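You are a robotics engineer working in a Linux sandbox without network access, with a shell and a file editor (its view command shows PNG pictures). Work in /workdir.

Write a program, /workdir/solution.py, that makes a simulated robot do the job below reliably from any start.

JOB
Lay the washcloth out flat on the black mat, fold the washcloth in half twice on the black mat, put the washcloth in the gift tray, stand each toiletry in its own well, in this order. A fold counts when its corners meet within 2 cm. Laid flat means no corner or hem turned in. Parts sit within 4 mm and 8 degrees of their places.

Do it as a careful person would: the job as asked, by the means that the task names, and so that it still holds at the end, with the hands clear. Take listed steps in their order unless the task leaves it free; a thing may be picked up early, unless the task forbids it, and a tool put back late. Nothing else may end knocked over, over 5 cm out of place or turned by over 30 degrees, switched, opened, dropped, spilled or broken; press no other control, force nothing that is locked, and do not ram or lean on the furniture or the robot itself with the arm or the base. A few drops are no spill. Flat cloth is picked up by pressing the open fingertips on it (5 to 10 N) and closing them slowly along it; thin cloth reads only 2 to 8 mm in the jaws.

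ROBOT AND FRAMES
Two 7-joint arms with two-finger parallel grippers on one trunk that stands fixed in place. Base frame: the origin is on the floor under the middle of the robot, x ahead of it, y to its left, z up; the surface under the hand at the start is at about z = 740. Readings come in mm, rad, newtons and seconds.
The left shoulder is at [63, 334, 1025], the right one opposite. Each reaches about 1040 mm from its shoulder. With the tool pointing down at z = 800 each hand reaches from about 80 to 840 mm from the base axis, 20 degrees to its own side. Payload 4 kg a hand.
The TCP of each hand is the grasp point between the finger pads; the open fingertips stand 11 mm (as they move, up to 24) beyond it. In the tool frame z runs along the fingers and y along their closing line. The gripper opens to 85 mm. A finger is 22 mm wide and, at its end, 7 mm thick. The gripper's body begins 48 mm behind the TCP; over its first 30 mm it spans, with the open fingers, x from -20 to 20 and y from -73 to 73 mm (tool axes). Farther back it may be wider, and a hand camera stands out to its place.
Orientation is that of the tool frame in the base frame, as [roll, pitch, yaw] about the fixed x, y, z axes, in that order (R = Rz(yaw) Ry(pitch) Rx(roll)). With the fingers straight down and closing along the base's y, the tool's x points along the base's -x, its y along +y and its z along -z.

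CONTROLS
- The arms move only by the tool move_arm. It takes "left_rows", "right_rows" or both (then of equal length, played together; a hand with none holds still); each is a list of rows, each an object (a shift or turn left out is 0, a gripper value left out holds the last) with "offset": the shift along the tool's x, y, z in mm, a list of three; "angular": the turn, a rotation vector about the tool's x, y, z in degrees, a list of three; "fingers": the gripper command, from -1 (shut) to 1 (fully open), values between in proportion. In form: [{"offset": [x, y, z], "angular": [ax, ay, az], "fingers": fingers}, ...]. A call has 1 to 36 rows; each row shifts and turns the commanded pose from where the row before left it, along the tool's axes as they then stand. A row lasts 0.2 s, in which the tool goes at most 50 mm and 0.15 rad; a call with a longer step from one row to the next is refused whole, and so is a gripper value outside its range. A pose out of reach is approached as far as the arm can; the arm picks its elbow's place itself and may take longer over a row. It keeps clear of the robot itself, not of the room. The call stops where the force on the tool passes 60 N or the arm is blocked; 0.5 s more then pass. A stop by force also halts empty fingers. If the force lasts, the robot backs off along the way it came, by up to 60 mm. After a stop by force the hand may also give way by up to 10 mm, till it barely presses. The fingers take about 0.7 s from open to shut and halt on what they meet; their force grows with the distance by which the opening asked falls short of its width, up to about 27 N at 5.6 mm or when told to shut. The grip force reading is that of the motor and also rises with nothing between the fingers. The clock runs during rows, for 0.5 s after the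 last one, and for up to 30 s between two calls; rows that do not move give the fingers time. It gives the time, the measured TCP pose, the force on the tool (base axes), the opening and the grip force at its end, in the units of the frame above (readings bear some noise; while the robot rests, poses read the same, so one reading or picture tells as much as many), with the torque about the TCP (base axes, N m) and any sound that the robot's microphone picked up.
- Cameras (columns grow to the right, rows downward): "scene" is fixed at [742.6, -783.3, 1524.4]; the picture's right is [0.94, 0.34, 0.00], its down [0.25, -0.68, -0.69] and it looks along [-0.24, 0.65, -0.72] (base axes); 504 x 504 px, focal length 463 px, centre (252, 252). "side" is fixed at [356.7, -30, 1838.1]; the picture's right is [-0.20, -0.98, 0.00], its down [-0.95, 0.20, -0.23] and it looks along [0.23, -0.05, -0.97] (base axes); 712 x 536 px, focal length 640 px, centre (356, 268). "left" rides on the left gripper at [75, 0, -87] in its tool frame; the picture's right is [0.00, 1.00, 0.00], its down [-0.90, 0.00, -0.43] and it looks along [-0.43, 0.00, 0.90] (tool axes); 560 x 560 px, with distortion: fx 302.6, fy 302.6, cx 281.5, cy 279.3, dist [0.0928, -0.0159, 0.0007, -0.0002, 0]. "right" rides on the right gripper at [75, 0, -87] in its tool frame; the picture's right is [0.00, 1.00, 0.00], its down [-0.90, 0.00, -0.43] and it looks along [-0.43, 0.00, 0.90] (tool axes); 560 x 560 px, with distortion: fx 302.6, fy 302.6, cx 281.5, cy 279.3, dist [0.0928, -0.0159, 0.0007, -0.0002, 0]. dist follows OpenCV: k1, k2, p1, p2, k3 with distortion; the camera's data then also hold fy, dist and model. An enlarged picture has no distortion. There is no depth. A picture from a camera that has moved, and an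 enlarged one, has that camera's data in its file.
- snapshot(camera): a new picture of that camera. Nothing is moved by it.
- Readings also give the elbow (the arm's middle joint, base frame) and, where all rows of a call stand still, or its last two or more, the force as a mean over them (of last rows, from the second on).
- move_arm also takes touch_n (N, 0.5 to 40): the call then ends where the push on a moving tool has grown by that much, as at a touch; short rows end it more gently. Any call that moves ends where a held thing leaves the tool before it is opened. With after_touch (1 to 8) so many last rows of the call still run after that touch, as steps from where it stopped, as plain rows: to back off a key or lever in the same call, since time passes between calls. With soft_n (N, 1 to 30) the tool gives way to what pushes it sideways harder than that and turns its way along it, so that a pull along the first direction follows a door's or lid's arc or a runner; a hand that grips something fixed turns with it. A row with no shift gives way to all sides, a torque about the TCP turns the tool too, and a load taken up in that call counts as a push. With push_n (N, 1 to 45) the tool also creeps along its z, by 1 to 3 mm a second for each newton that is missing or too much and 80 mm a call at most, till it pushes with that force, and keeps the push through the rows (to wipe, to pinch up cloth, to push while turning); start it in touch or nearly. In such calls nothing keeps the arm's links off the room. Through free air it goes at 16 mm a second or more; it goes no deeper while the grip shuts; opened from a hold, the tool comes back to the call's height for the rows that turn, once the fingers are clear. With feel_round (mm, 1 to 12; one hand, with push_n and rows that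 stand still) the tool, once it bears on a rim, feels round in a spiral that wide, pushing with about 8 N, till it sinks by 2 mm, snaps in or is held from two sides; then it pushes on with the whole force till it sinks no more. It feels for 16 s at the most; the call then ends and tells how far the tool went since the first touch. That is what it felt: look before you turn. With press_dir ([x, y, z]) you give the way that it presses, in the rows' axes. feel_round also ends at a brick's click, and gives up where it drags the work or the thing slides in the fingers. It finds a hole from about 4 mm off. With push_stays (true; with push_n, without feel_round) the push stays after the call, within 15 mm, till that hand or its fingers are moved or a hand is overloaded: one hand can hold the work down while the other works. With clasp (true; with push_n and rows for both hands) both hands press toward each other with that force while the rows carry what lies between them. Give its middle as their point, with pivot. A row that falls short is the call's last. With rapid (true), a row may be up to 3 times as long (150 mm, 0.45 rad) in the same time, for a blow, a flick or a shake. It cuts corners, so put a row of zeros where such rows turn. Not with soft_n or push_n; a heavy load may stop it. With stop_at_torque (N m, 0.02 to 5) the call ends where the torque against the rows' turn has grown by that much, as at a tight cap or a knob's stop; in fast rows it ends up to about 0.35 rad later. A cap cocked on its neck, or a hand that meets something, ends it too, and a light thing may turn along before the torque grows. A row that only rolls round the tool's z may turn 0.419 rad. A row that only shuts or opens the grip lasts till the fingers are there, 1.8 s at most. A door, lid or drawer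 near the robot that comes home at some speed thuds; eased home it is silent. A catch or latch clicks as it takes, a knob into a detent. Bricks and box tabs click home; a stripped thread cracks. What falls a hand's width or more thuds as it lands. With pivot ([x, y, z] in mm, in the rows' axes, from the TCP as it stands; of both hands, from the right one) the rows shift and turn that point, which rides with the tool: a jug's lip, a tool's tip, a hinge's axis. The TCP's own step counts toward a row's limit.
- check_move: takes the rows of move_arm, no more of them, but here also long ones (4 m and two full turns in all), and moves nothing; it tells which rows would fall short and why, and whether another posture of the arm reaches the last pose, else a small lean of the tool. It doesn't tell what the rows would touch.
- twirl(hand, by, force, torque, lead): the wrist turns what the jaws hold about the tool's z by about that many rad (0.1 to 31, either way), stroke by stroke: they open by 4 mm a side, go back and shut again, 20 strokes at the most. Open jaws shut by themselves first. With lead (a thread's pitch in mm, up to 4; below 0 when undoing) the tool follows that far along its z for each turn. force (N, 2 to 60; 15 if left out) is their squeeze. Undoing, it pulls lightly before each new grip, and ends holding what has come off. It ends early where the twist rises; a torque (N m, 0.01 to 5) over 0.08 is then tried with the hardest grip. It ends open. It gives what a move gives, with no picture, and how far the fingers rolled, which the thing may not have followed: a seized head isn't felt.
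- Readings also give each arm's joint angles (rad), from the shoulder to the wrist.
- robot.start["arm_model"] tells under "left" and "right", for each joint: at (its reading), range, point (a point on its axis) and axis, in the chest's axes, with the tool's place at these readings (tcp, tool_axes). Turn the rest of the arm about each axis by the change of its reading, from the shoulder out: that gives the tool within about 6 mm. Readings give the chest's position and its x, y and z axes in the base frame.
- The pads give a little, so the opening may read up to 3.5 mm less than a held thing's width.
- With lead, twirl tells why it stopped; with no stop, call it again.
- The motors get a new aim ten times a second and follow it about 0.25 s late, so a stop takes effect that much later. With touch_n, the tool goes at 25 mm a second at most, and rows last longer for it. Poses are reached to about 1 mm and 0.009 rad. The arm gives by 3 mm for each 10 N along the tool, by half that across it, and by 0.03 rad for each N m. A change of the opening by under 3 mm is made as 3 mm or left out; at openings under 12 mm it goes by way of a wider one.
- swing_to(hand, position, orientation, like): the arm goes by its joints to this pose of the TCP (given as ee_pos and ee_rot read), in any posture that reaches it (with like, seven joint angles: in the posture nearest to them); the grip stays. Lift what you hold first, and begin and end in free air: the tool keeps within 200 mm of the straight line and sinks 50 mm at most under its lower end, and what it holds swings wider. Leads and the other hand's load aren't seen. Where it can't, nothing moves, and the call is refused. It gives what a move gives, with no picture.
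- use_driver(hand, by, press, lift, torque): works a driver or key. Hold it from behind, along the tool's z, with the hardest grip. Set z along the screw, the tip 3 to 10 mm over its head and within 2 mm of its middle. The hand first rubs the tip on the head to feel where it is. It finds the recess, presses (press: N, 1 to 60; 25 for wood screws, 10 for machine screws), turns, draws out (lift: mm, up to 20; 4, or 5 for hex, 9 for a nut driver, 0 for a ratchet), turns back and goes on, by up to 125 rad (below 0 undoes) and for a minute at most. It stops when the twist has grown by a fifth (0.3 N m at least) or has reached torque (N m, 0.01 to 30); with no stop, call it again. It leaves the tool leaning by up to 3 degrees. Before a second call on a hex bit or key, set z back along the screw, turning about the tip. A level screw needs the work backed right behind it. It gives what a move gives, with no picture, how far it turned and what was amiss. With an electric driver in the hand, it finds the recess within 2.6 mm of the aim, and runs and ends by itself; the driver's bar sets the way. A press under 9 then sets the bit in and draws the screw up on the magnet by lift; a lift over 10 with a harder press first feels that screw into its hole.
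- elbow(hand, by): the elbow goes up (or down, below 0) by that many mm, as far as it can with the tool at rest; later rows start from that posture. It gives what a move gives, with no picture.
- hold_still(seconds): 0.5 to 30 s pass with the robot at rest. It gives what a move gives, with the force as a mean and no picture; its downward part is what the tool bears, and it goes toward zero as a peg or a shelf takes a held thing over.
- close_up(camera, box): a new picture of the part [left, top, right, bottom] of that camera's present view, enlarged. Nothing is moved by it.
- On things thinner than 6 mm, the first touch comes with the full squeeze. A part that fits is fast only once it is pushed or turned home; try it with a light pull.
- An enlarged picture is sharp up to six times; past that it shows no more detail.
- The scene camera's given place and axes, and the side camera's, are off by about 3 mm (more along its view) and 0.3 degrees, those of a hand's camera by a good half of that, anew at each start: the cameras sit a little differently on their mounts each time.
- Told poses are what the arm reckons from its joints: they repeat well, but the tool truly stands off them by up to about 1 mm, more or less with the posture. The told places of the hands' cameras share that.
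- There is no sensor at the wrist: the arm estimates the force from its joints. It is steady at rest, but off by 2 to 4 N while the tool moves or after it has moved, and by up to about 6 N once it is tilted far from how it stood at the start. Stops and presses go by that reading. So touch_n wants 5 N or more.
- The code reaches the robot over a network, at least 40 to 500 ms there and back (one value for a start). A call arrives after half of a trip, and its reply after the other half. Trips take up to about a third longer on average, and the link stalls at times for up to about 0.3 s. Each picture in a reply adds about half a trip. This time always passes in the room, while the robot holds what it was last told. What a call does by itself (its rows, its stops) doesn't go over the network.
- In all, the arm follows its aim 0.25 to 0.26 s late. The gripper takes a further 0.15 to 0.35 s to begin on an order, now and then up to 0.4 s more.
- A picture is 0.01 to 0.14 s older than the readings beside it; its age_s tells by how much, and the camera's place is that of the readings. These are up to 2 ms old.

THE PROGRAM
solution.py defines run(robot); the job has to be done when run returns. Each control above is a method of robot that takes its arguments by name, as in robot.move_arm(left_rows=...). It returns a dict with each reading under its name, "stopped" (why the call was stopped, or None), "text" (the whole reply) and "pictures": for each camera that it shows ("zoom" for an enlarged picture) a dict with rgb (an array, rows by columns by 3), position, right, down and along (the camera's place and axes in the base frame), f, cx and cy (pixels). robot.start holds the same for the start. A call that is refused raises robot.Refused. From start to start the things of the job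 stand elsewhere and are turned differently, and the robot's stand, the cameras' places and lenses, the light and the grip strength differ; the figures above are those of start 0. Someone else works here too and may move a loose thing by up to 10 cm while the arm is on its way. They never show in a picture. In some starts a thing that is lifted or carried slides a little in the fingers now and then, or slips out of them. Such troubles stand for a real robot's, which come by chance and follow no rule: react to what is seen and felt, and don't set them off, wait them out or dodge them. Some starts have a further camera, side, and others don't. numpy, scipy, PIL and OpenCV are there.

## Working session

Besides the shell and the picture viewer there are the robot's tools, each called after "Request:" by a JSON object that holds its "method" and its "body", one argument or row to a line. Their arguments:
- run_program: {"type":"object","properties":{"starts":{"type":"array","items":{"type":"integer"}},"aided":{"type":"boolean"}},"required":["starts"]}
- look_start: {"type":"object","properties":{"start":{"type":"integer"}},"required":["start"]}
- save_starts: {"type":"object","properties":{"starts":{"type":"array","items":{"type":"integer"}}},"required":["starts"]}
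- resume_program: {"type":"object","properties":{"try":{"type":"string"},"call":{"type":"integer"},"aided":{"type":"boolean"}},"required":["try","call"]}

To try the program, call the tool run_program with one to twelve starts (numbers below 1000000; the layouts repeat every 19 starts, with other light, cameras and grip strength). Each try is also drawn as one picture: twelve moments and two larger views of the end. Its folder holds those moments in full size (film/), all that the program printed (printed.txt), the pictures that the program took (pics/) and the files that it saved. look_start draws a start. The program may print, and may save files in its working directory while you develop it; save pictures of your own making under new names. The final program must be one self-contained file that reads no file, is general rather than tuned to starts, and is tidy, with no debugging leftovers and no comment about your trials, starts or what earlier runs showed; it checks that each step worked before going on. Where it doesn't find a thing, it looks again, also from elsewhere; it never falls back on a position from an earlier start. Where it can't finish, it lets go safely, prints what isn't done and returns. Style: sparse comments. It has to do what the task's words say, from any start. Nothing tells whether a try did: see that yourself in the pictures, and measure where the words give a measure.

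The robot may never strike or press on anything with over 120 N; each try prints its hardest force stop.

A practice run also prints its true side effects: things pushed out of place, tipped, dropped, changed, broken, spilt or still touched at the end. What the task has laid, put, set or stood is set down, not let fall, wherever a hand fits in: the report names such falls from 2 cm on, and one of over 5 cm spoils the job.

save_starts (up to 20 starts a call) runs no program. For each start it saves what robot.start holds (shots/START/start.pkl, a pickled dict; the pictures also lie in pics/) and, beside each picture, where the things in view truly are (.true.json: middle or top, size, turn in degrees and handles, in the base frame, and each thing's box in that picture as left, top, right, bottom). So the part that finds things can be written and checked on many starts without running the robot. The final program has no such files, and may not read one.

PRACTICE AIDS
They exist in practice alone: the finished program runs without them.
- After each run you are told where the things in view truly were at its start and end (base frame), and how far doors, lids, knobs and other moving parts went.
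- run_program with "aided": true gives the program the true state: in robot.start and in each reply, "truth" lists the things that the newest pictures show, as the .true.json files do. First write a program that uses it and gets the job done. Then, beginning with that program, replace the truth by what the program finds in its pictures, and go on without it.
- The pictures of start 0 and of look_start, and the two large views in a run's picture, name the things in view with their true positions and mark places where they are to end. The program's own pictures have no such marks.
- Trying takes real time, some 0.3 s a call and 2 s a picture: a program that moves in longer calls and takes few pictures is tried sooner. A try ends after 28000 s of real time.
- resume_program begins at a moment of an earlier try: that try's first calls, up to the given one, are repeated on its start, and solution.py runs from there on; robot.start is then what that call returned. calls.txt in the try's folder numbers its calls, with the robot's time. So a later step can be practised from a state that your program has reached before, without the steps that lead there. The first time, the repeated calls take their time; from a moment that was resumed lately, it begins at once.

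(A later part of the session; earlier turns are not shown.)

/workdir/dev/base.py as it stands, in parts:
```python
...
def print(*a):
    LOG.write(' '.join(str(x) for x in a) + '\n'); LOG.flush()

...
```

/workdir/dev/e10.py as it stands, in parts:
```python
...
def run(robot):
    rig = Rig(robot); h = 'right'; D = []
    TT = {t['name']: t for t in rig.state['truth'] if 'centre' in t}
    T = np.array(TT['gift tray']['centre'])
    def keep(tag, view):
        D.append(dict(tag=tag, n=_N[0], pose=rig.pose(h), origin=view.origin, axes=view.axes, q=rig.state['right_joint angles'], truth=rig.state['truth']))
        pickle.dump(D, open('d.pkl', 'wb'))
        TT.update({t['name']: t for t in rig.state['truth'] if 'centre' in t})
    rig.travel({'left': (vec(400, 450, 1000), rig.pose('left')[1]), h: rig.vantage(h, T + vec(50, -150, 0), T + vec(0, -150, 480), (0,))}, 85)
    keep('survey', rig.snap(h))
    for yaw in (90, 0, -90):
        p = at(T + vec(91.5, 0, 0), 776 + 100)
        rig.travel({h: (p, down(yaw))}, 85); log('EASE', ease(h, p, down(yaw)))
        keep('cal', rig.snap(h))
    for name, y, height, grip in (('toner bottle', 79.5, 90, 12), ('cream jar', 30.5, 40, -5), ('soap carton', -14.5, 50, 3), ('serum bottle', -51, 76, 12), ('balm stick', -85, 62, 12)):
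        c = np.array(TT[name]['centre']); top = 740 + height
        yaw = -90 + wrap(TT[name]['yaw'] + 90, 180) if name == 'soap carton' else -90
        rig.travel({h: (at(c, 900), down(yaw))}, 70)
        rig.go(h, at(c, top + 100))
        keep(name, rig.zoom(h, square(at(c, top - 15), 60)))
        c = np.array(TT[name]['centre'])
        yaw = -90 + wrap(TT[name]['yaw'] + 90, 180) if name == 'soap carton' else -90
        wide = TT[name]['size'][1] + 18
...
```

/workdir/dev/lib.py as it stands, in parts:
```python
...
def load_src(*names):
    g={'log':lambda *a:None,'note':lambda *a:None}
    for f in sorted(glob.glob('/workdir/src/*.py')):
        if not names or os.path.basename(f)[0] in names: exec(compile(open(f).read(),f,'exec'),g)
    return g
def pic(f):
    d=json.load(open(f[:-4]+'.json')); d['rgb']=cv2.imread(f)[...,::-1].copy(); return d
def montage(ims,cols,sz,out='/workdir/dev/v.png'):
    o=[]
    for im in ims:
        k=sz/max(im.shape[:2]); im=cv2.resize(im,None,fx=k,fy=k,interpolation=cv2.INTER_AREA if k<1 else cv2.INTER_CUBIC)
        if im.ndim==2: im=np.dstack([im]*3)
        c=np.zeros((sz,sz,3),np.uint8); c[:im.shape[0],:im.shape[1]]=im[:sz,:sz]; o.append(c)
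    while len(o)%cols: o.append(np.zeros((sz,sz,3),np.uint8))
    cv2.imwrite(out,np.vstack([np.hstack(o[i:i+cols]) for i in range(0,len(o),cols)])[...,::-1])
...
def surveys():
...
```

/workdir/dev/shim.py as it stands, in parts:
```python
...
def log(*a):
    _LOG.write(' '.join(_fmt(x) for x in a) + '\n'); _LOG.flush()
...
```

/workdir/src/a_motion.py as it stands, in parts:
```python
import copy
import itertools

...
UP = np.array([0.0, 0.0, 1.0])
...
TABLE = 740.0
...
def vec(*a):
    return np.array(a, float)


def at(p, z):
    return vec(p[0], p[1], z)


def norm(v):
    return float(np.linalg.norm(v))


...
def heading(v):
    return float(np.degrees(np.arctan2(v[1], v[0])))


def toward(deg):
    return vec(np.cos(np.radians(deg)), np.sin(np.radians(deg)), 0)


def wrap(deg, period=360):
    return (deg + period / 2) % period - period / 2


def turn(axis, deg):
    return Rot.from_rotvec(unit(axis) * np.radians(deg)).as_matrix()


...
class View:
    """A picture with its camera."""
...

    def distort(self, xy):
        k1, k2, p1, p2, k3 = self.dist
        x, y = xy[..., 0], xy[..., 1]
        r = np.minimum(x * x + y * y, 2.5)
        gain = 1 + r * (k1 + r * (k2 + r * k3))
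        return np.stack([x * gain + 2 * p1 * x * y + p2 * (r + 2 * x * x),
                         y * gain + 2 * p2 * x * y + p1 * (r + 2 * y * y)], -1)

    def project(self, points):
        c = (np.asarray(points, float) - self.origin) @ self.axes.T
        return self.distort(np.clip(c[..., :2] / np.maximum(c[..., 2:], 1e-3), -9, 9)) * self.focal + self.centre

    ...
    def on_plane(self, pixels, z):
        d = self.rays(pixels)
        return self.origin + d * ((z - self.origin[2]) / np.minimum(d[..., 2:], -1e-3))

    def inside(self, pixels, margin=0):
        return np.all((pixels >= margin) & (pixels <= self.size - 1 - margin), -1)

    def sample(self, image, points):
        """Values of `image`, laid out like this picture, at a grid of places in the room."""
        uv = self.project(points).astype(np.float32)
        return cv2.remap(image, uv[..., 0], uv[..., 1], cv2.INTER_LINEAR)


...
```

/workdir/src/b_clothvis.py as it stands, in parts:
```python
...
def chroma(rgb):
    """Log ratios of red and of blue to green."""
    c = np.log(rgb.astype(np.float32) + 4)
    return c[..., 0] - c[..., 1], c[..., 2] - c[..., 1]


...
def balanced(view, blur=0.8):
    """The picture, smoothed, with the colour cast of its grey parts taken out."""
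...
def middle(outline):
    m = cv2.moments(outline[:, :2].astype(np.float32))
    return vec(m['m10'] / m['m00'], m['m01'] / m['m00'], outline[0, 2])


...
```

View /workdir/dev/v.png

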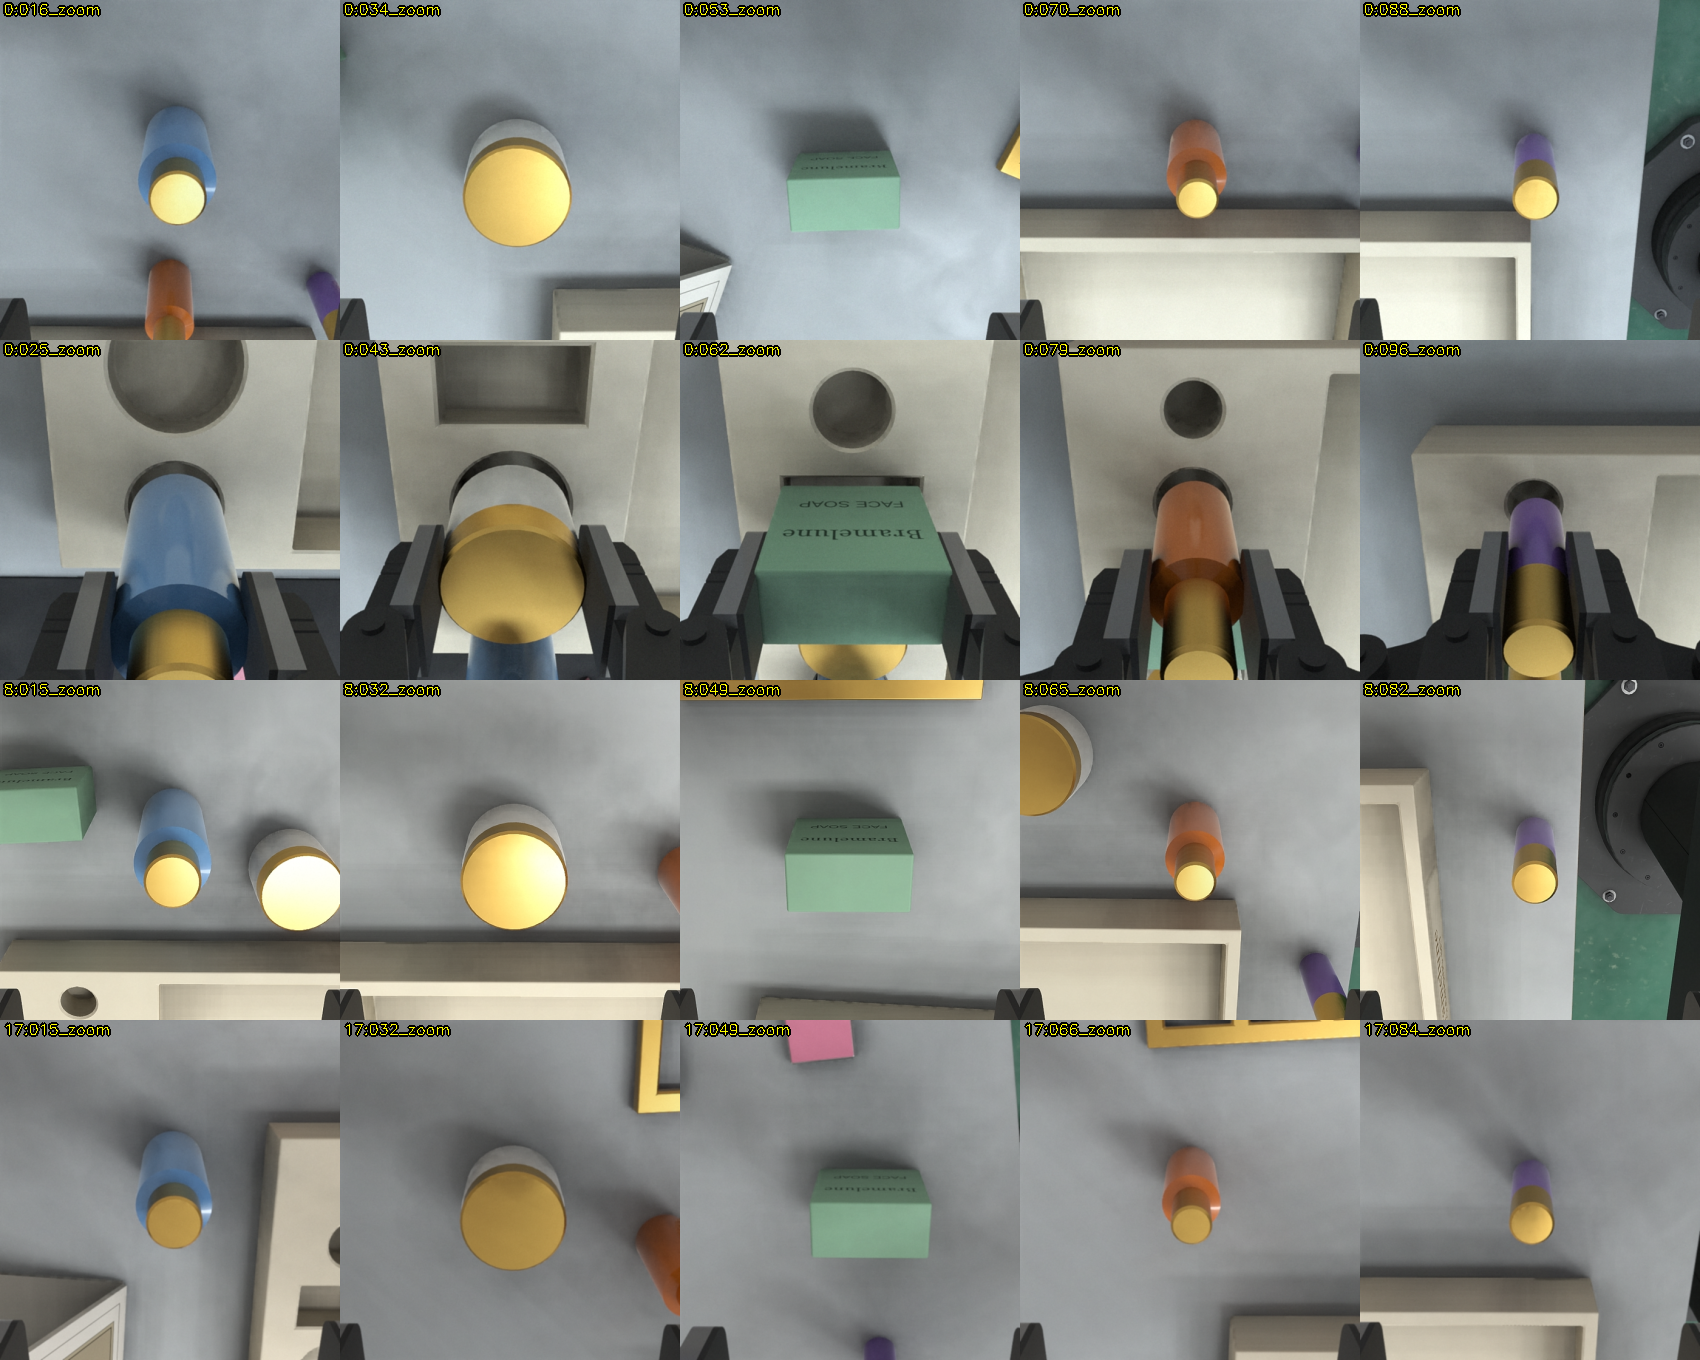

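```bash
cd /workdir && cat > src/c_trayvis.py <<'EOF'


# ---------------------------------------------------------------- seeing the tray

TRAY_TOP = TABLE + 36
TRAY_FLOOR = TABLE + 6
WELL_FLOOR = TABLE + 18
WELL_ROW = 91.5
COMPARTMENT = -40.0
WELLS = {'toner bottle': (79.7, 17), 'cream jar': (30.7, 22), 'soap carton': (-14.4, (25, 13)),
         'serum bottle': (-50.9, 13.5), 'balm stick': (-84.5, 10)}


def ring(size, z, x=0.0, y=0.0, pitch=3.0):
    """Points round a level circle (a radius) or rectangle (two half sides), and their outward normals."""
    if np.isscalar(size):
        normals = np.array([toward(a) for a in np.linspace(0, 360, max(24, int(6.3 * size / pitch)), endpoint=False)])
        return normals * size + vec(x, y, z), normals
    points, normals = [], []
    for a in (0, 90, 180, 270):
        out, along = toward(a) * at(size, 0), toward(a + 90) * at(size, 0)
        for s in np.linspace(-1, 1, int(2 * norm(along) / pitch) + 2):
            points.append(out + s * along)
            normals.append(toward(a))
    return np.array(points) + vec(x, y, z), np.array(normals)


def tray_edges():
    """The edges of the tray's top face in the tray's own frame, with normals that point off that face."""
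    holes = [ring((88, 97), TRAY_TOP, COMPARTMENT, pitch=6)]
    holes += [ring(size, TRAY_TOP - 1, WELL_ROW, y) for y, size in WELLS.values()]
    points, normals = ring((135, 105), TRAY_TOP, pitch=6)
    return np.vstack([points] + [p for p, _ in holes]), np.vstack([normals] + [-n for _, n in holes])


class Tray:
    """Where the tray stands."""

    EDGES, NORMALS = tray_edges()

    def __init__(self, x, y, yaw):
        self.centre, self.yaw, self.R = vec(x, y, 0), yaw, turn(UP, yaw)

    def spot(self, x, y, z):
        return self.centre + self.R @ vec(x, y, z)

    def edges(self):
        return self.centre + self.EDGES @ self.R.T, self.NORMALS @ self.R.T

    def moved(self, x, y, yaw):
        return Tray(self.centre[0] + x, self.centre[1] + y, self.yaw + yaw)


def search_tray(view, near, reach):
    """The best match for the tray's edges within `reach` of the tray `near`."""
    cell, half = 2.5, 70
    steps = np.arange(-half - int(reach / cell), half + int(reach / cell) + 1) * cell
    grid = near.centre + np.stack(np.broadcast_arrays(steps[:, None], steps, TRAY_TOP), -1)
    light = np.log(view.sample(cv2.GaussianBlur(view.rgb[..., 1].astype(np.float32), (0, 0), 1), grid) + 10)
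    slope = np.dstack([ndimage.gaussian_filter(light, 1, order) for order in ((1, 0), (0, 1))])
    slope *= view.inside(view.project(grid), 10)[..., None] / (np.linalg.norm(slope, axis=2, keepdims=True) + 0.02)
    found = []
    for yaw in near.yaw + np.arange(-36, 37, 2):
        points, normals = Tray(0, 0, yaw).edges()
        pattern = np.zeros((2 * half + 1, 2 * half + 1, 2), np.float32)
        np.add.at(pattern, tuple(np.round(points[:, :2].T / cell).astype(int) + half), -normals[:, :2])
        match = cv2.matchTemplate(slope, pattern, cv2.TM_CCORR)
        i, j = np.unravel_index(match.argmax(), match.shape)
        found.append((match.max(), *grid[i + half, j + half, :2], yaw))
    return Tray(*max(found)[1:])


def trace_tray(view, tray, shown, reach):
    """Which of the shown edge points have an edge in the picture within `reach`, and its pixels."""
    points, normals = tray.edges()
    wall = ((view.origin - points) * normals).sum(1) / (view.origin[2] - TRAY_TOP) * (TRAY_TOP - TABLE)
    grazed = (wall > 0) & (wall < reach + 1) & (points[:, 2] == TRAY_TOP)
    index = np.flatnonzero(shown & ~grazed & view.inside(view.project(points), 10))
    if not len(index):
        return index, np.zeros((0, 2)), 0.0
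    offsets = np.arange(-reach - 2, reach + 2, 0.1)
    lines = points[index, None] + offsets[:, None] * normals[index, None]
    light = view.sample(cv2.GaussianBlur(view.rgb[..., 1].astype(np.float32), (0, 0), 0.8), lines)
    fall = -ndimage.gaussian_filter1d(light, 4, order=1)
    best = 20 + fall[:, 20:-20].argmax(1)
    rows = np.arange(len(index))
    good = (light[rows, best - 18] > 1.05 * light[rows, best + 18] + 2) & (np.abs(offsets[best]) < reach - 0.2)
    return index[good], view.project(lines[rows, best])[good], good.mean()


def edge_errors(view, tray, index, pixels):
    points, normals = (part[index] for part in tray.edges())
    return ((view.on_plane(pixels, points[:, 2:]) - points) * normals).sum(1)


def fit_tray(view, tray, shown):
    """The tray moved onto its edges in the picture, or None if too few of them are there."""
    for reach in (5, 2.5):
        index, pixels, share = trace_tray(view, tray, shown, reach)
        if len(index) < 40:
            return None
        fit = optimize.least_squares(lambda v: np.r_[edge_errors(view, tray.moved(*v), index, pixels), 0.1 * v],
                                     np.zeros(3), loss='soft_l1', f_scale=0.3)
        tray = tray.moved(*fit.x)
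    log('TRAY', tray.centre[:2], tray.yaw, len(index), share, np.mean(np.abs(fit.fun) < 1.5), np.median(np.abs(fit.fun)))  # DEV
    return tray if share * np.mean(np.abs(fit.fun) < 1.5) > 0.5 else None


def mount_error(sightings):
    """How the camera sits off its told place, from views of the tray taken with the hand turned several ways."""
    traces = [trace_tray(view, tray, shown, 3)[:2] for view, tray, shown in sightings]
    tray = sightings[0][1]

    def errors(v):
        misses = [edge_errors(view.adjusted(v[3:]), tray.moved(*v[:3]), *trace)
                  for (view, _, _), trace in zip(sightings, traces)]
        return np.concatenate(misses + [v[3:] * vec(0.3, 0.3, 0.3, 3, 3, 3)])

    fit = optimize.least_squares(errors, np.zeros(9), loss='soft_l1', f_scale=0.3)
    log('MOUNT', str(np.round(fit.x[3:], 2).tolist()), tray.moved(*fit.x[:3]).centre, np.median(np.abs(fit.fun)))  # DEV
    return fit.x[3:] if np.median(np.abs(fit.fun)) < 0.4 and norm(fit.x[3:6]) < 10 else None
EOF
python3 - <<'EOF'
import re
s=open('/workdir/src/a_motion.py').read()
s=s.replace('''    def distort(self, xy):''','''    def adjusted(self, error):
        """The same picture with its camera shifted (mm) and turned (degrees) along its own axes."""
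        view = copy.copy(self)
        view.origin = self.origin + error[:3] @ self.axes
        view.axes = Rot.from_rotvec(error[3:], degrees=True).as_matrix() @ self.axes
        return view

    def distort(self, xy):''')
open('/workdir/src/a_motion.py','w').write(s)
EOF
cat > dev/t_cal.py <<'EOF'
import sys,pickle,time; sys.path.insert(0,'/workdir/dev')
from lib import *
g=load_src('a','b','c'); globals().update({k:v for k,v in g.items() if not k.startswith('__')})
np.set_printoptions(precision=2,suppress=True,linewidth=200)
g['log']=lambda *a: print(*[round(x,2) if isinstance(x,float) else x for x in a]) if a[0]=='MOUNT' or len(sys.argv)>1 else None
E=[[] for _ in Tray.EDGES]
for s in (0,4,8,9,12,17):
    d=f'/workdir/runs/015_start{s}'; D=pickle.load(open(d+'/d.pkl','rb'))
    fs=[f for f in sorted(glob.glob(d+'/pics/*.png')) if '000_' not in f]
    T=[t for t in D[0]['truth'] if t['name']=='gift tray' and 'centre' in t][0]['centre']; print('==',s,T)
    v0=View(pic(fs[0])); q,Q=D[0]['pose']
    for mode in ('told','rigid'):
        S=[]
        for k in (1,2,3):
            v=View(pic(fs[k])); p,R=D[k]['pose']
            if mode=='rigid': v.origin=p+R@Q.T@(v0.origin-q); v.axes=v0.axes@Q@R.T
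            t0=time.time(); tr=search_tray(v,Tray(T[0]+30,T[1]-50,0),130)
            P=(tr.edges()[0]-p)@R; c=(v.origin-p)@R; X=c+(P-c)*((11-c[2])/(P[:,2:]-c[2]))
            shown=((X[:,0]>14)|(abs(X[:,1])<39))&(X[:,0]>-60)
            tr=fit_tray(v,tr,shown); S.append((v,tr,shown))
        e=mount_error(S)
    for v,tr,shown in S:
        v=v.adjusted(e); tr=fit_tray(v,tr,shown); i,px,_=trace_tray(v,tr,shown,2.5)
        for a,b in zip(i,edge_errors(v,tr,i,px)): E[a].append(b)
    D[0]['e']=e; pickle.dump(D,open(f'/workdir/dev/d{s}.pkl','wb'))
P,N=Tray.EDGES,Tray.NORMALS; m=np.array([np.median(e) if e else np.nan for e in E])
for n,(y,size) in WELLS.items():
    k=(P[:,2]<776)&(abs(P[:,1]-y)<=np.min(size)+.1)&~np.isnan(m)
    print(n,np.linalg.lstsq(np.c_[N[k,:2],-np.ones(k.sum())],m[k],rcond=None)[0])
for ax,val in ((0,135),(0,48),(1,105),(1,-105),(1,97),(1,-97)):
    k=(P[:,2]==776)&(abs(P[:,ax]-val)<.1)&(abs(N[:,ax])>.9); print(ax,val,np.nanmedian(m[k]*N[k,ax]))
EOF
python3 dev/t_cal.py
```

```text
== 0 [526.0, -240.0, 758.0]
MOUNT [-2.01, 1.61, 2.23, -0.1, 0.1, 0.0] [ 525.08 -239.66    0.  ] 0.22
MOUNT [-2.46, 0.94, 1.47, -0.24, 0.24, -0.21] [ 526.2  -238.61    0.  ] 0.3
== 4 [576.0, -190.0, 758.0]
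MOUNT [1.63, 0.09, -1.02, 0.01, 0.1, 0.1] [ 576.39 -188.98    0.  ] 0.22
MOUNT [1.19, 0.05, -0.54, -0.1, -0.1, -1.09] [ 576.44 -188.42    0.  ] 0.29
== 8 [426.0, -90.0, 758.0]
MOUNT [-0.2, -0.85, -0.85, -0.24, 0.12, 0.14] [425.03 -89.7    0.  ] 0.26
MOUNT [0.4, -2.32, -1.12, -0.15, 0.19, 0.04] [426.3  -89.88   0.  ] 0.24
== 9 [376.0, -190.0, 758.0]
MOUNT [-0.42, 0.73, -1.47, -0.1, 0.04, 0.02] [ 376.7  -191.04    0.  ] 0.22
MOUNT [-1.85, 0.03, -1.38, 0.13, 0.01, -0.13] [ 376.27 -189.56    0.  ] 0.33
== 12 [476.0, -90.0, 758.0]
MOUNT [0.12, -0.83, -3.66, -0.27, 0.14, 0.01] [478.03 -89.22   0.  ] 0.26
MOUNT [1.53, 0.2, -3.56, -0.23, 0.36, 0.03] [476.6  -89.28   0.  ] 0.28
== 17 [426.0, -140.0, 758.0]
MOUNT [-0.95, 0.82, -2.85, -0.1, 0.03, -0.02] [ 426.64 -140.33    0.  ] 0.24
MOUNT [-1.33, 1.09, -2.66, -0.06, 0.15, 0.11] [ 425.99 -139.33    0.  ] 0.21
toner bottle [ 0.27  0.24 -0.17]
cream jar [ 0.24  0.19 -0.12]
soap carton [ 0.09  0.25 -0.08]
serum bottle [ 0.19 -0.34 -0.21]
balm stick [ 0.23 -0.85 -0.26]
0 135 -0.40182152108833
0 48 -0.010105977238948523
1 105 -0.10515615477959626
1 -105 -0.07405099225604994
1 97 -0.05166967902170018
1 -97 -0.07569135062255807
```

```bash
cd /workdir && python3 - <<'EOF'
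import pickle,numpy as np
np.set_printoptions(precision=1,suppress=True,linewidth=200)
N=['toner bottle','cream jar','soap carton','serum bottle','balm stick']
for s in (0,4,8,9,12,17):
    D=pickle.load(open(f'/workdir/runs/015_start{s}/d.pkl','rb'))
    A=np.vstack([np.c_[d['pose'][1],np.eye(3)[:,:2]] for d in D[1:4]]); y=np.concatenate([d['origin']-d['pose'][0] for d in D[1:4]])
    m=np.linalg.lstsq(A,y,rcond=None)[0]
    out=[]
    for n,d in zip(N,[d for d in D if d['tag']=='held']):
        t=[t for t in d['truth'] if t['name']==n]
        if t: out.append(str(np.array(t[0]['centre'])-d['pose'][0])+'t%d'%t[0]['tilt'])
    print(s,m,*out)
EOF
grep -A12 "^Start\|snapshot" runs/015_start0/printed.txt | head; cat runs/015_start0/pics/016_zoom.json
```

```text
0 [ 75.8  -0.3 -86.4  -1.4  -0.8] [  0.    1.4 -33.2]t0 [ -0.4   1.5 -24.7]t0 [ -0.4  -0.1 -22.7]t0 [ -0.6   0.3 -25.4]t0 [ -0.1   1.7 -18.6]t0
4 [ 75.2  -0.3 -85.6   0.4   0.6] [  0.    0.9 -33.1]t0 [ -0.4  -0.4 -25.4]t1 [ 144.  -116.7  -64. ]t0 [  0.1   0.7 -27.2]t0 [ -0.1  -0.8 -20.5]t0
8 [ 75.    0.1 -86.3  -1.   -0.1] [  0.1   0.1 -33.3]t0 [-122.2 -208.5  -67.9]t0 [ -0.3   0.4 -40.1]t4 [  0.5  -0.1 -25.5]t1 [  0.4   0.5 -19.9]t0
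9 [ 75.1   0.2 -85.8   0.6  -1.2] [  0.2  -0.1 -33.6]t0 [ -0.4   0.1 -24.6]t0 [  0.2   1.4 -22.3]t0 [  0.1  -0.4 -25.9]t1 [-262.2   47.8  -60.7]t0
12 [ 75.   -0.1 -86.2   1.    0.4] [ -0.3   0.2 -33.1]t0 [ -1.2   0.4 -25.8]t0 [ -1.2  -0.3 -22.6]t0 [  0.    0.5 -26.1]t0 [ -0.8  -0.4 -19.8]t0
17 [ 75.1   0.  -85.8   0.8  -1.1] [  0.6  -0.5 -33. ]t0 [ -0.3  -0.3 -25.5]t0 [  0.3  -0.1 -22. ]t0 [  0.4   0.5 -26.6]t0 [ -0.2   0.  -21.1]t0
{"position": [475.4, -542.0, 1016.5], "right": [-1.0, -0.0014, 0.0002], "down": [-0.0012, 0.9027, 0.4302], "along": [-0.0008, 0.4302, -0.9027], "f": 874.0, "cx": 284.0, "cy": 384.7, "age_s": 0.027}
```

```bash
cd /workdir && python3 - <<'EOF'
s=open('/workdir/src/c_trayvis.py').read()
s=s.replace("(79.7, 17), 'cream jar': (30.7, 22), 'soap carton': (-14.4, (25, 13))","(79.9, 17), 'cream jar': (30.9, 22), 'soap carton': (-14.2, (25, 13))").replace("(-50.9, 13.5), 'balm stick': (-84.5, 10)","(-51.3, 13.5), 'balm stick': (-85.3, 10)").replace("WELL_ROW = 91.5","WELL_ROW = 91.7")
open('/workdir/src/c_trayvis.py','w').write(s)
EOF
cat > src/d_itemvis.py <<'EOF'


# ---------------------------------------------------------------- seeing the toiletries

# Hue and its tolerance in degrees, and the usual strength, in the plane of `chroma`.
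COLOURS = {'gold': (-79, 17, 0.75), 'orange': (-45, 16, 0.95), 'blue': (144, 20, 0.52),
           'purple': (60, 18, 0.8), 'green': (-152, 22, 0.34)}
# The coloured parts, from the foot up: colour, radius or half sides, bottom, top.
PARTS = {'toner bottle': (('blue', 16, 0, 72), ('gold', 10.5, 72, 90)),
         'cream jar': (('gold', 21, 29, 40),),
         'soap carton': (('green', (12, 24), 0, 50),),
         'serum bottle': (('orange', 12.5, 0, 54), ('gold', 7.5, 54, 76)),
         'balm stick': (('purple', 8.5, 0, 38), ('gold', 9, 38, 62))}


class Colours(dict):
    """For each colour, how much each pixel of a view has it, from 0 to 1."""

    def __init__(self, view):
        super().__init__()
        self.view = view
        red, blue = chroma(balanced(view, 0.7))
        hue, strength = np.degrees(np.arctan2(blue, red)), np.hypot(red, blue)
        for name, (wanted, tolerance, usual) in COLOURS.items():
            self[name] = (np.clip((tolerance - np.abs(wrap(hue - wanted))) / 8 + 0.5, 0, 1)
                          * np.clip((strength / usual - 0.55) * 3 + 0.5, 0, 1)).astype(np.float32)
        glare = ndimage.binary_fill_holes(self['gold'] > 0.3) & (view.rgb[..., :2].min(2) > 225)
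        self['gold'][glare] = 1


class Thing:
    """A toiletry at a pose: the middle of its foot, and its axes with z running up along it."""

    def __init__(self, name, foot, R):
        self.name, self.foot, self.R = name, foot, R
        self.parts = PARTS[name]
        self.height = self.parts[-1][3]
        self.round = np.isscalar(self.parts[0][1])
        self.radius = max(np.min(part[1]) for part in self.parts)
        self.quality = 0.0

    def point(self, height):
        return self.foot + self.R[:, 2] * height

    def moved(self, shift, rotation=np.eye(3)):
        """Shifted, and turned about its middle."""
        R = rotation @ self.R
        return Thing(self.name, self.point(self.height / 2) + shift - R[:, 2] * self.height / 2, R)

    def carried(self, before, after):
        """Where it is when the hand that holds it goes from one pose to another."""
        rotation = after[1] @ before[1].T
        return Thing(self.name, after[0] + rotation @ (self.foot - before[0]), rotation @ self.R)

    def surface(self):
        rings = [ring(size, z, pitch=6)[0] for k, (_, size, low, high) in enumerate(self.parts)
                 for z in np.linspace(low * (k > 0), high, 4)]
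        return self.foot + np.vstack(rings) @ self.R.T

    def hulls(self, view):
        """The outline of each part in the picture."""
        return [cv2.convexHull(view.project(self.foot + rims(*part[1:]) @ self.R.T).astype(np.float32))[:, 0]
                for part in self.parts]

    def match(self, colours):
        """How well each part's outline parts its colour from the rest of the picture, up to 1."""
        view = colours.view
        scale = view.focal[0] / max(60, (self.point(self.height / 2) - view.origin) @ view.axes[2])
        offsets = np.maximum(vec(0.4, 0.9, 1.8, 3.5) * scale, vec(0.7, 1.2, 1.8, 2.5))
        scores = []
        for part, hull in zip(self.parts, self.hulls(view)):
            hull = np.vstack([hull, hull[:1]])
            sides = np.diff(hull, axis=0)
            lengths = np.linalg.norm(sides, axis=1) + 1e-9
            run = np.r_[0, np.cumsum(lengths)]
            marks = (np.arange(120) + 0.5) * run[-1] / 120
            k = np.searchsorted(run, marks) - 1
            along = sides[k] / lengths[k, None]
            points = hull[k] + along * (marks - run[k])[:, None]
            probes = np.float32(points + np.r_[-offsets, offsets][:, None, None] * along[:, ::-1] * (1, -1))
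            values = cv2.remap(colours[part[0]], probes[..., 0], probes[..., 1], cv2.INTER_LINEAR,
                               borderMode=cv2.BORDER_REPLICATE)
            scores.append(((values[:4] - values[4:]) * view.inside(points)).mean())
        return np.array(scores)


@functools.lru_cache(None)
def rims(size, low, high):
    return np.vstack([ring(size, z, pitch=3 if np.isscalar(size) else 99)[0] for z in (low, high)])


def fit_thing(thing, sights, shifts, turns=(), step=4.0, finest=0.12):
    """Climbs to the pose that matches best, shifting along and turning about the given axes."""
    def score(candidate):
        return np.mean([candidate.match(colours) for colours in sights])

    def nudged(amounts):
        shift = sum((a * axis for a, axis in zip(amounts, shifts)), np.zeros(3))
        spin = sum((a * axis for a, axis in zip(amounts[len(shifts):], turns)), np.zeros(3))
        return thing.moved(shift, Rot.from_rotvec(spin / 28).as_matrix())

    n = len(shifts) + len(turns)
    amounts = np.zeros(n)
    for size in (step, -step / 2):
        amounts = optimize.minimize(lambda v: -score(nudged(v)), amounts, method='Nelder-Mead', options={
            'initial_simplex': amounts + size * np.vstack([np.zeros(n), np.eye(n)]), 'xatol': finest, 'fatol': 1}).x
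    best = nudged(amounts)
    best.quality = float(np.mean([best.match(colours) for colours in sights], 0).min())
    return best


def blobs(colours, name):
    """The middles of the patches that have the main colour of this toiletry."""
    mask = np.uint8(ndimage.binary_opening(colours[PARTS[name][0][0]] > 0.5, iterations=1))
    _, _, stats, middles = cv2.connectedComponentsWithStats(mask)
    view = colours.view
    sizes = stats[:, cv2.CC_STAT_AREA] * ((view.origin[2] - TABLE) / view.focal[0]) ** 2
    return [middles[k] for k in np.argsort(-sizes) if k and 40 < sizes[k] < 12000][:14]


def standing(name, sights, floor=TABLE):
    """Places where the toiletry may be standing, the likeliest first."""
    _, _, low, high = PARTS[name][0]
    guesses = []
    for colours in sights:
        for pixel in blobs(colours, name):
            foot = at(colours.view.on_plane(pixel, floor + (low + high) / 2), floor)
            poses = [Thing(name, foot, turn(UP, yaw)) for yaw in range(0, 180, 15)]
            poses = poses[:1] if poses[0].round else poses
            guesses.append(max(((np.mean([t.match(c) for c in sights]), t) for t in poses), key=lambda g: g[0]))
    guesses.sort(key=lambda guess: -guess[0])
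    found = [fit_thing(thing, sights, np.eye(3)[:2], [] if thing.round else [UP]) for _, thing in guesses[:4]]
    return sorted(found, key=lambda thing: -thing.quality)
EOF
sed -i 's/^import itertools/import functools\nimport itertools/' src/a_motion.py
cat > dev/t_item.py <<'EOF'
import sys,pickle,time; sys.path.insert(0,'/workdir/dev')
from lib import *
g=load_src('a','b','c','d'); globals().update({k:v for k,v in g.items() if not k.startswith('__')})
np.set_printoptions(precision=2,suppress=True,linewidth=200)
def data():
    for s in (0,4,8,9,12,17):
        d=f'/workdir/runs/015_start{s}'; D=pickle.load(open(f'/workdir/dev/d{s}.pkl','rb'))
        fs=[f for f in sorted(glob.glob(d+'/pics/*.png')) if '000_' not in f]
        A=np.vstack([np.c_[d['pose'][1],np.eye(3)[:,:2]] for d in D[1:4]]); y=np.concatenate([d['origin']-d['pose'][0] for d in D[1:4]])
        b=at(np.linalg.lstsq(A,y,rcond=None)[0][3:],0); name=None
        for d,f in zip(D,fs):
            if d['tag'] in PARTS: name=d['tag']
            t=[t for t in d['truth'] if t['name']==name]
            if not t: continue
            v=View(pic(f)).adjusted(D[0]['e']); v.origin=v.origin-b
            yield s,name,d,v,t[0]
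def draw(v,th):
    im=v.rgb.copy()
    for h in th.hulls(v): cv2.polylines(im,[np.int32(h*16)],True,(255,0,0),1,cv2.LINE_AA,4)
    return im
if __name__=='__main__':
    ims=[]
    for s,name,d,v,t in data():
        if d['tag']==name:
            t0=time.time(); c=Colours(v); f=standing(name,[c]); th=f[0]
            print(s,name[:5],(th.foot-t['centre'])[:2],'' if th.round else round(wrap(heading(th.R[:,0])-t['yaw'],180),1),th.match(c),[round(x.quality,2) for x in f[1:]],round(time.time()-t0,2))
            if s==0: ims.append(draw(v,th)[160:420,160:420])
        if d['tag']=='held' and s==0:
            ims.append(draw(v,Thing(name,np.array(t['centre'])-UP*PARTS[name][-1][3]/2,turn(UP,t['yaw']))))
    montage(ims[::2]+ims[1::2],5,380)
EOF
python3 dev/t_item.py
```

```text
0 toner [ 0.93 -0.18]  [0.21 0.59] [] 0.1
0 cream [ 0.81 -1.63]  [0.57] [] 0.09
0 soap  [ 1.34 -0.63] 0.3 [0.86] [] 0.09
0 serum [0.79 5.44]  [0.24 0.48] [] 0.08Traceback (most recent call last):
  File "/workdir/dev/t_item.py", line 25, in <module>
    t0=time.time(); c=Colours(v); f=standing(name,[c]); th=f[0]
                                                           ~^^^
IndexError: list index out of range
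```

View /workdir/dev/v.png

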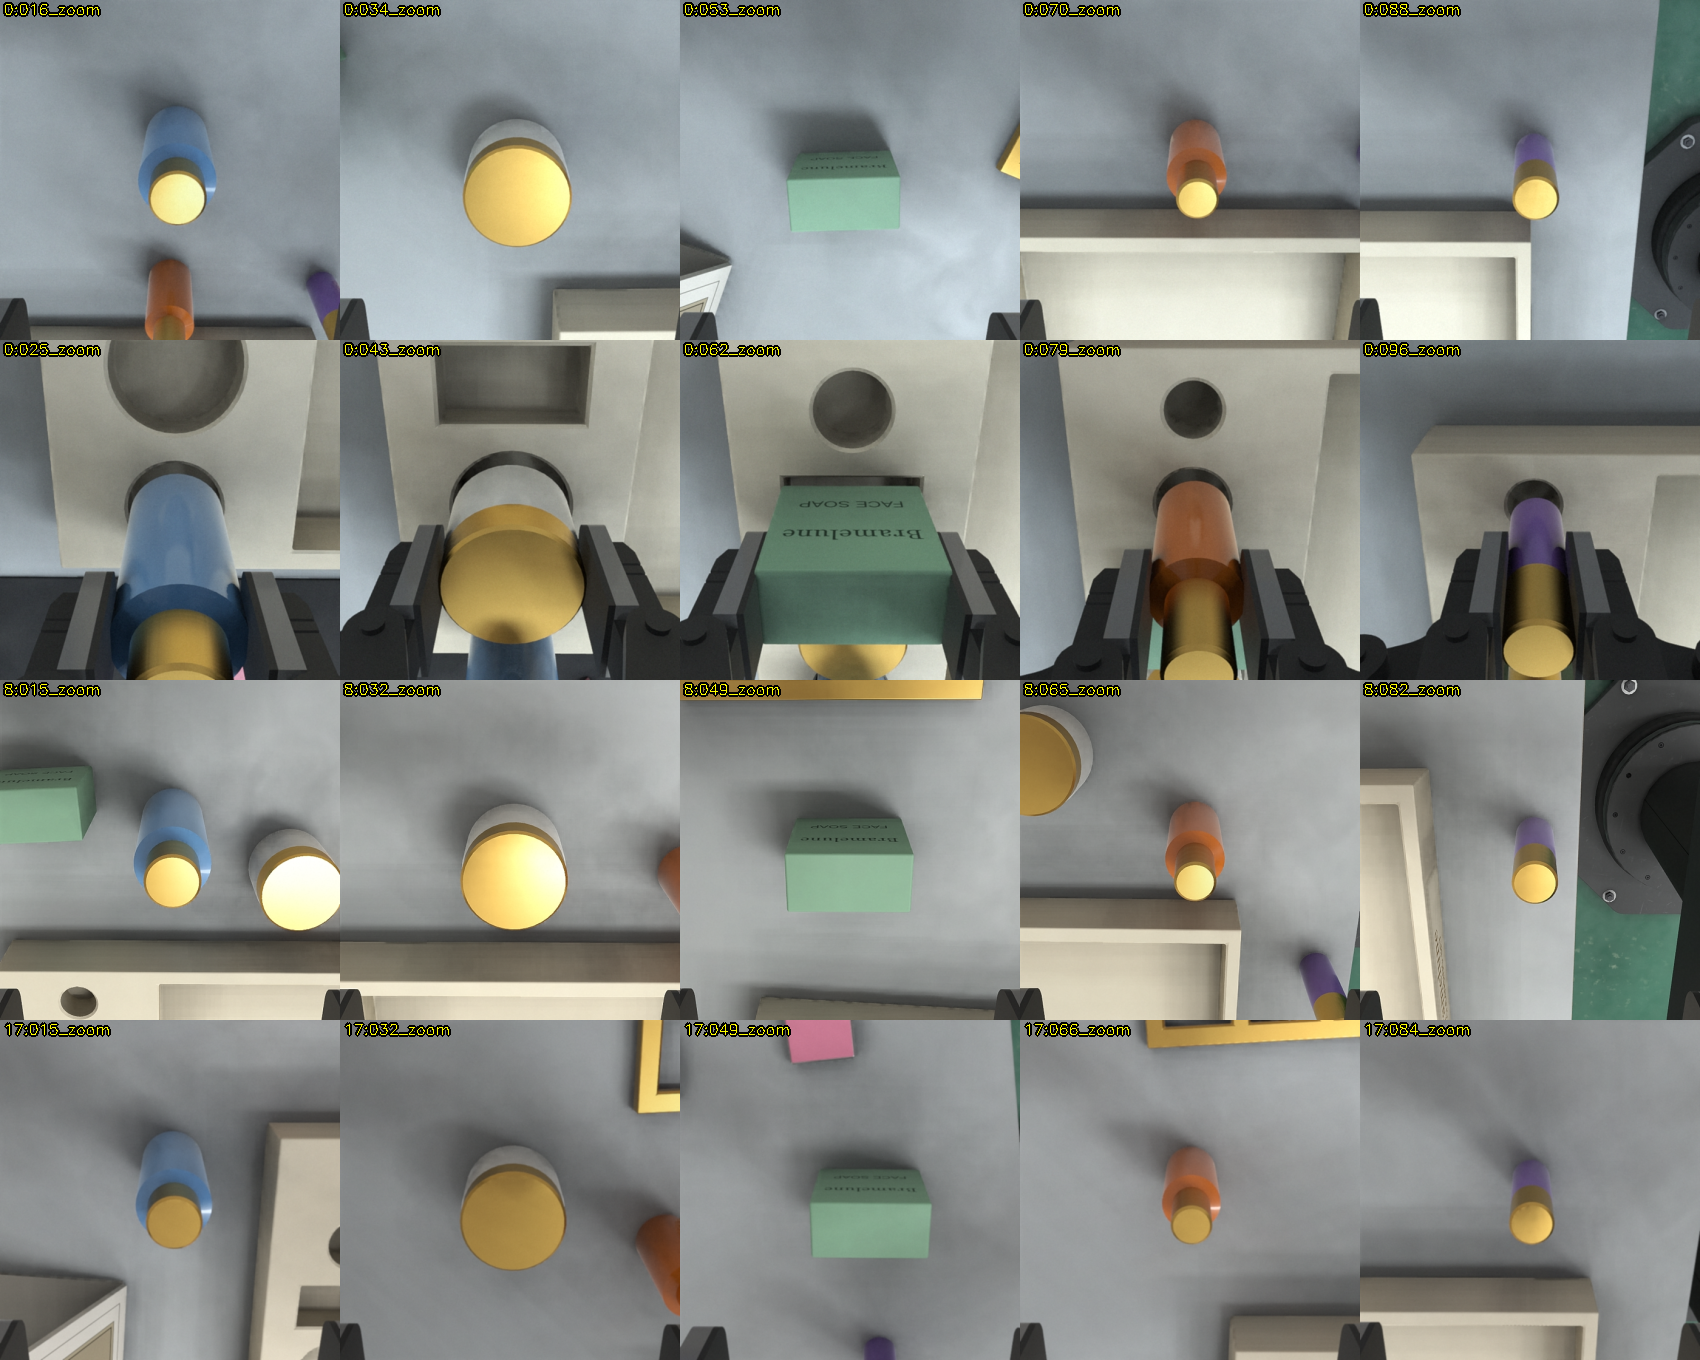

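```bash
cd /workdir && cat > dev/t_col2.py <<'EOF'
from t_item import *
def stats(v,th,bal):
    rgb=balanced(v,0.7) if bal else cv2.GaussianBlur(v.rgb.astype(np.float32),(0,0),0.7)
    r,b=chroma(rgb); L=np.zeros(r.shape,np.uint8); out=[]
    for k,h in enumerate(th.hulls(v)): cv2.fillConvexPoly(L,np.int32(h*16),k+1,8,4)
    if v.focal[0]<400: L[320:]=0
    for k,p in enumerate(th.parts):
        m=ndimage.binary_erosion(L==k+1,iterations=2 if v.focal[0]<400 else 5)&(rgb.max(2)<250)&(rgb.max(2)>50)
        if m.sum()>12: out.append((p[0],np.degrees(np.arctan2(np.median(b[m]),np.median(r[m]))),np.hypot(np.median(b[m]),np.median(r[m])),np.percentile(np.hypot(b[m],r[m]),10)))
    return out
def mk(t): return Thing(t['name'],np.array(t['centre'])-UP*PARTS[t['name']][-1][3]/2,turn(UP,t['yaw']))
sets={'survey':[(View(pic(f)),mk(T[n])) for s,fs,T in surveys() for f in fs[:2] for n in PARTS],
 'hover':[(v,mk(t)) for s,name,d,v,t in data() if d['tag']==name],'held':[(v,mk(t)) for s,name,d,v,t in data() if d['tag']=='held']}
for k,S in sets.items():
  for bal in (0,1):
    R=[o for v,th in S for o in stats(v,th,bal)]
    for c in COLOURS:
        A=np.array([o[1:] for o in R if o[0]==c]); print(k,bal,c,len(A),'hue',np.percentile(A[:,0],[0,10,50,90,100]).round(),'str',np.percentile(A[:,1],[0,10,50,100]),'low',np.percentile(A[:,2],[0,50]))
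G=[]
for s,fs,T in surveys():
    v=View(pic(fs[1])); c=np.array(T['gift tray']['centre']); P=at(c,740)+np.array([[[x,y,0] for x in range(0,200,10)] for y in range(-130,-240,-10)])
    r,b=chroma(v.sample(v.rgb,P)); G.append((round(float(np.median(r)),2),round(float(np.median(b)),2)))
print(G)
EOF
cd dev; python3 t_col2.py
```

```text
survey 0 gold 104 hue [-93. -76. -71. -68. -63.] str [0.07 0.42 0.62 0.79] low [0.02 0.31]
survey 0 orange 28 hue [-49. -39. -35. -28. -27.] str [0.32 0.34 0.43 0.64] low [0.04 0.26]
survey 0 blue 26 hue [130. 133. 138. 142. 143.] str [0.13 0.17 0.26 0.43] low [0.05 0.15]
survey 0 purple 13 hue [50. 53. 67. 74. 88.] str [0.11 0.27 0.33 0.48] low [0.02 0.21]
survey 0 green 28 hue [-166. -156. -145. -139. -123.] str [0.23 0.24 0.28 0.33] low [0.16 0.24]
survey 1 gold 104 hue [-87. -73. -70. -67. -48.] str [0.06 0.47 0.63 0.71] low [0.01 0.34]
survey 1 orange 28 hue [-48. -39. -33. -30. -29.] str [0.32 0.35 0.44 0.63] low [0.07 0.26]
survey 1 blue 26 hue [134. 135. 137. 139. 140.] str [0.16 0.17 0.25 0.37] low [0.07 0.15]
survey 1 purple 13 hue [61. 63. 67. 69. 69.] str [0.12 0.24 0.34 0.49] low [0.04 0.22]
survey 1 green 28 hue [-145. -145. -144. -143. -143.] str [0.25 0.26 0.27 0.3 ] low [0.15 0.23]
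hover 0 gold 24 hue [-87. -76. -73. -65. -52.] str [0.38 0.45 0.61 0.67] low [0.13 0.33]
hover 0 orange 6 hue [-42. -38. -33. -30. -29.] str [0.45 0.45 0.47 0.6 ] low [0.22 0.28]
hover 0 blue 6 hue [132. 133. 138. 140. 140.] str [0.25 0.26 0.28 0.35] low [0.19 0.2 ]
hover 0 purple 6 hue [66. 66. 69. 77. 80.] str [0.29 0.29 0.33 0.39] low [0.21 0.23]
hover 0 green 6 hue [-155. -155. -146. -143. -142.] str [0.27 0.28 0.29 0.31] low [0.26 0.27]
hover 1 gold 24 hue [-73. -72. -71. -57. -53.] str [0.29 0.48 0.64 0.68] low [0.12 0.34]
hover 1 orange 6 hue [-41. -37. -32. -31. -31.] str [0.48 0.48 0.5  0.6 ] low [0.27 0.32]
hover 1 blue 6 hue [134. 134. 135. 136. 136.] str [0.22 0.24 0.26 0.28] low [0.17 0.18]
hover 1 purple 6 hue [64. 64. 65. 67. 68.] str [0.26 0.28 0.34 0.38] low [0.17 0.24]
hover 1 green 6 hue [-143. -143. -141. -141. -141.] str [0.25 0.25 0.26 0.29] low [0.24 0.25]
held 0 gold 22 hue [-75. -73. -71. -70. -68.] str [0.59 0.62 0.67 0.74] low [0.47 0.59]
held 0 orange 6 hue [-44. -44. -43. -41. -41.] str [0.62 0.62 0.66 0.71] low [0.34 0.42]
held 0 blue 6 hue [134. 135. 140. 143. 144.] str [0.22 0.22 0.26 0.31] low [0.12 0.13]
held 0 purple 5 hue [59. 60. 61. 66. 68.] str [0.41 0.42 0.46 0.49] low [0.22 0.25]
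held 0 green 5 hue [-150. -150. -139. -137. -136.] str [0.3  0.3  0.31 0.32] low [0.27 0.29]
held 1 gold 22 hue [-74. -73. -71. -70. -70.] str [0.55 0.57 0.61 0.67] low [0.41 0.53]
held 1 orange 6 hue [-39. -39. -39. -38. -38.] str [0.56 0.56 0.57 0.6 ] low [0.3  0.33]
held 1 blue 6 hue [132. 132. 132. 133. 133.] str [0.31 0.31 0.34 0.36] low [0.2  0.21]
held 1 purple 5 hue [62. 62. 64. 65. 65.] str [0.43 0.44 0.47 0.49] low [0.23 0.26]
held 1 green 5 hue [-162. -162. -160. -157. -157.] str [0.28 0.28 0.28 0.29] low [0.26 0.26]
[(-0.06, 0.03), (-0.04, 0.01), (0.02, -0.02), (-0.02, 0.03), (-0.01, 0.03), (-0.04, 0.01), (0.01, 0.02), (-0.01, 0.02), (-0.03, -0.01), (-0.06, 0.06), (0.05, -0.07), (-0.02, -0.01), (-0.04, 0.01), (-0.02, 0.0), (-0.03, 0.0), (0.01, 0.0), (-0.11, 0.09), (-0.02, 0.01), (-0.02, 0.0)]
```

```bash
cd /workdir && python3 - <<'EOF'
s=open('/workdir/src/d_itemvis.py').read()
s=s.replace('''and the usual strength''','''and the least strength''')
s=s.replace("""{'gold': (-79, 17, 0.75), 'orange': (-45, 16, 0.95), 'blue': (144, 20, 0.52),
           'purple': (60, 18, 0.8), 'green': (-152, 22, 0.34)}""","""{'gold': (-78, 25, 0.3), 'orange': (-31, 21, 0.22), 'blue': (136, 25, 0.11),
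           'purple': (66, 22, 0.14), 'green': (-144, 25, 0.14)}""")
s=s.replace("for name, (wanted, tolerance, usual)","for name, (wanted, tolerance, least)").replace("np.clip((strength / usual - 0.55) * 3 + 0.5, 0, 1)","np.clip((strength / least - 1) * 1.7 + 0.5, 0, 1)")
s=s.replace("def __init__(self, view):\n        super()","def __init__(self, view, cast):\n        super()").replace("red, blue = chroma(balanced(view, 0.7))","red, blue = chroma(cv2.GaussianBlur(view.rgb.astype(np.float32), (0, 0), 0.7))\n        red, blue = red - cast[0], blue - cast[1]")
open('/workdir/src/d_itemvis.py','w').write(s)
s=open('/workdir/src/c_trayvis.py').read()
s+='''

def colour_cast(view, tray):
    """The chroma of the grey table beside the tray."""
    places = [[tray.spot(x, y, TABLE) for x in range(-120, 180, 10)] for y in range(-240, -130, 10)]
    return np.median(chroma(view.sample(cv2.blur(view.rgb.astype(np.float32), (5, 5)), places)), (1, 2))
'''
open('/workdir/src/c_trayvis.py','w').write(s)
s=open('/workdir/dev/t_item.py').read()
s=s.replace("name=None\n","name=None\n        T=[t for t in D[0]['truth'] if t['name']=='gift tray' and 'centre' in t][0]['centre']; cast=colour_cast(View(pic(fs[0])),Tray(T[0],T[1],0))\n").replace("v.origin=v.origin-b","v.origin=v.origin-b; v.cast=cast").replace("Colours(v)","Colours(v,v.cast)")
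open('/workdir/dev/t_item.py','w').write(s)
EOF
cat > dev/t_shape.py <<'EOF'
from t_item import *
def mk(t): return Thing(t['name'],np.array(t['centre'])-UP*PARTS[t['name']][-1][3]/2,turn(UP,t['yaw']))
A=list(data())
for name in PARTS:
    if name=='soap carton': continue
    S=[(Colours(v,v.cast),mk(t)) for s,n,d,v,t in A if n==name and d['tag'] in (name,'held') and (d['tag']==name or t['centre'][2]>790)]
    P0=PARTS[name]
    def parts(x): return ((P0[0][0],float(x[0]),0,float(x[2])),('gold',float(x[1]),float(x[2]),P0[1][3])) if len(P0)>1 else (('gold',float(x[1]),float(x[2]),40),)
    x=np.array([P0[0][1],P0[-1][1],P0[-1][2]],float)
    for it in range(3):
        def f(x):
            PARTS[name]=parts(x); return -np.mean([Thing(name,t.foot,t.R).match(c) for c,t in S])
        r=optimize.minimize(f,x,method='Nelder-Mead',options=dict(initial_simplex=x+np.vstack([np.zeros(3),np.diag([1,1,4])]),xatol=.05)); x=r.x; f(x)
        S=[(c,fit_thing(Thing(name,t.foot,t.R),[c],np.eye(3)[:2],step=1)) for c,t in S]
    print(name,x,r.fun)
EOF
cd dev; python3 t_shape.py
```

```text
toner bottle [15.93 10.3  71.43] -0.5142291188240051
cream jar [21.35 20.23 28.09] -0.9520151615142822
serum bottle [12.65  7.52 51.5 ] -0.5192959308624268
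balm stick [ 8.64  8.56 40.87] -0.6221926212310791
```

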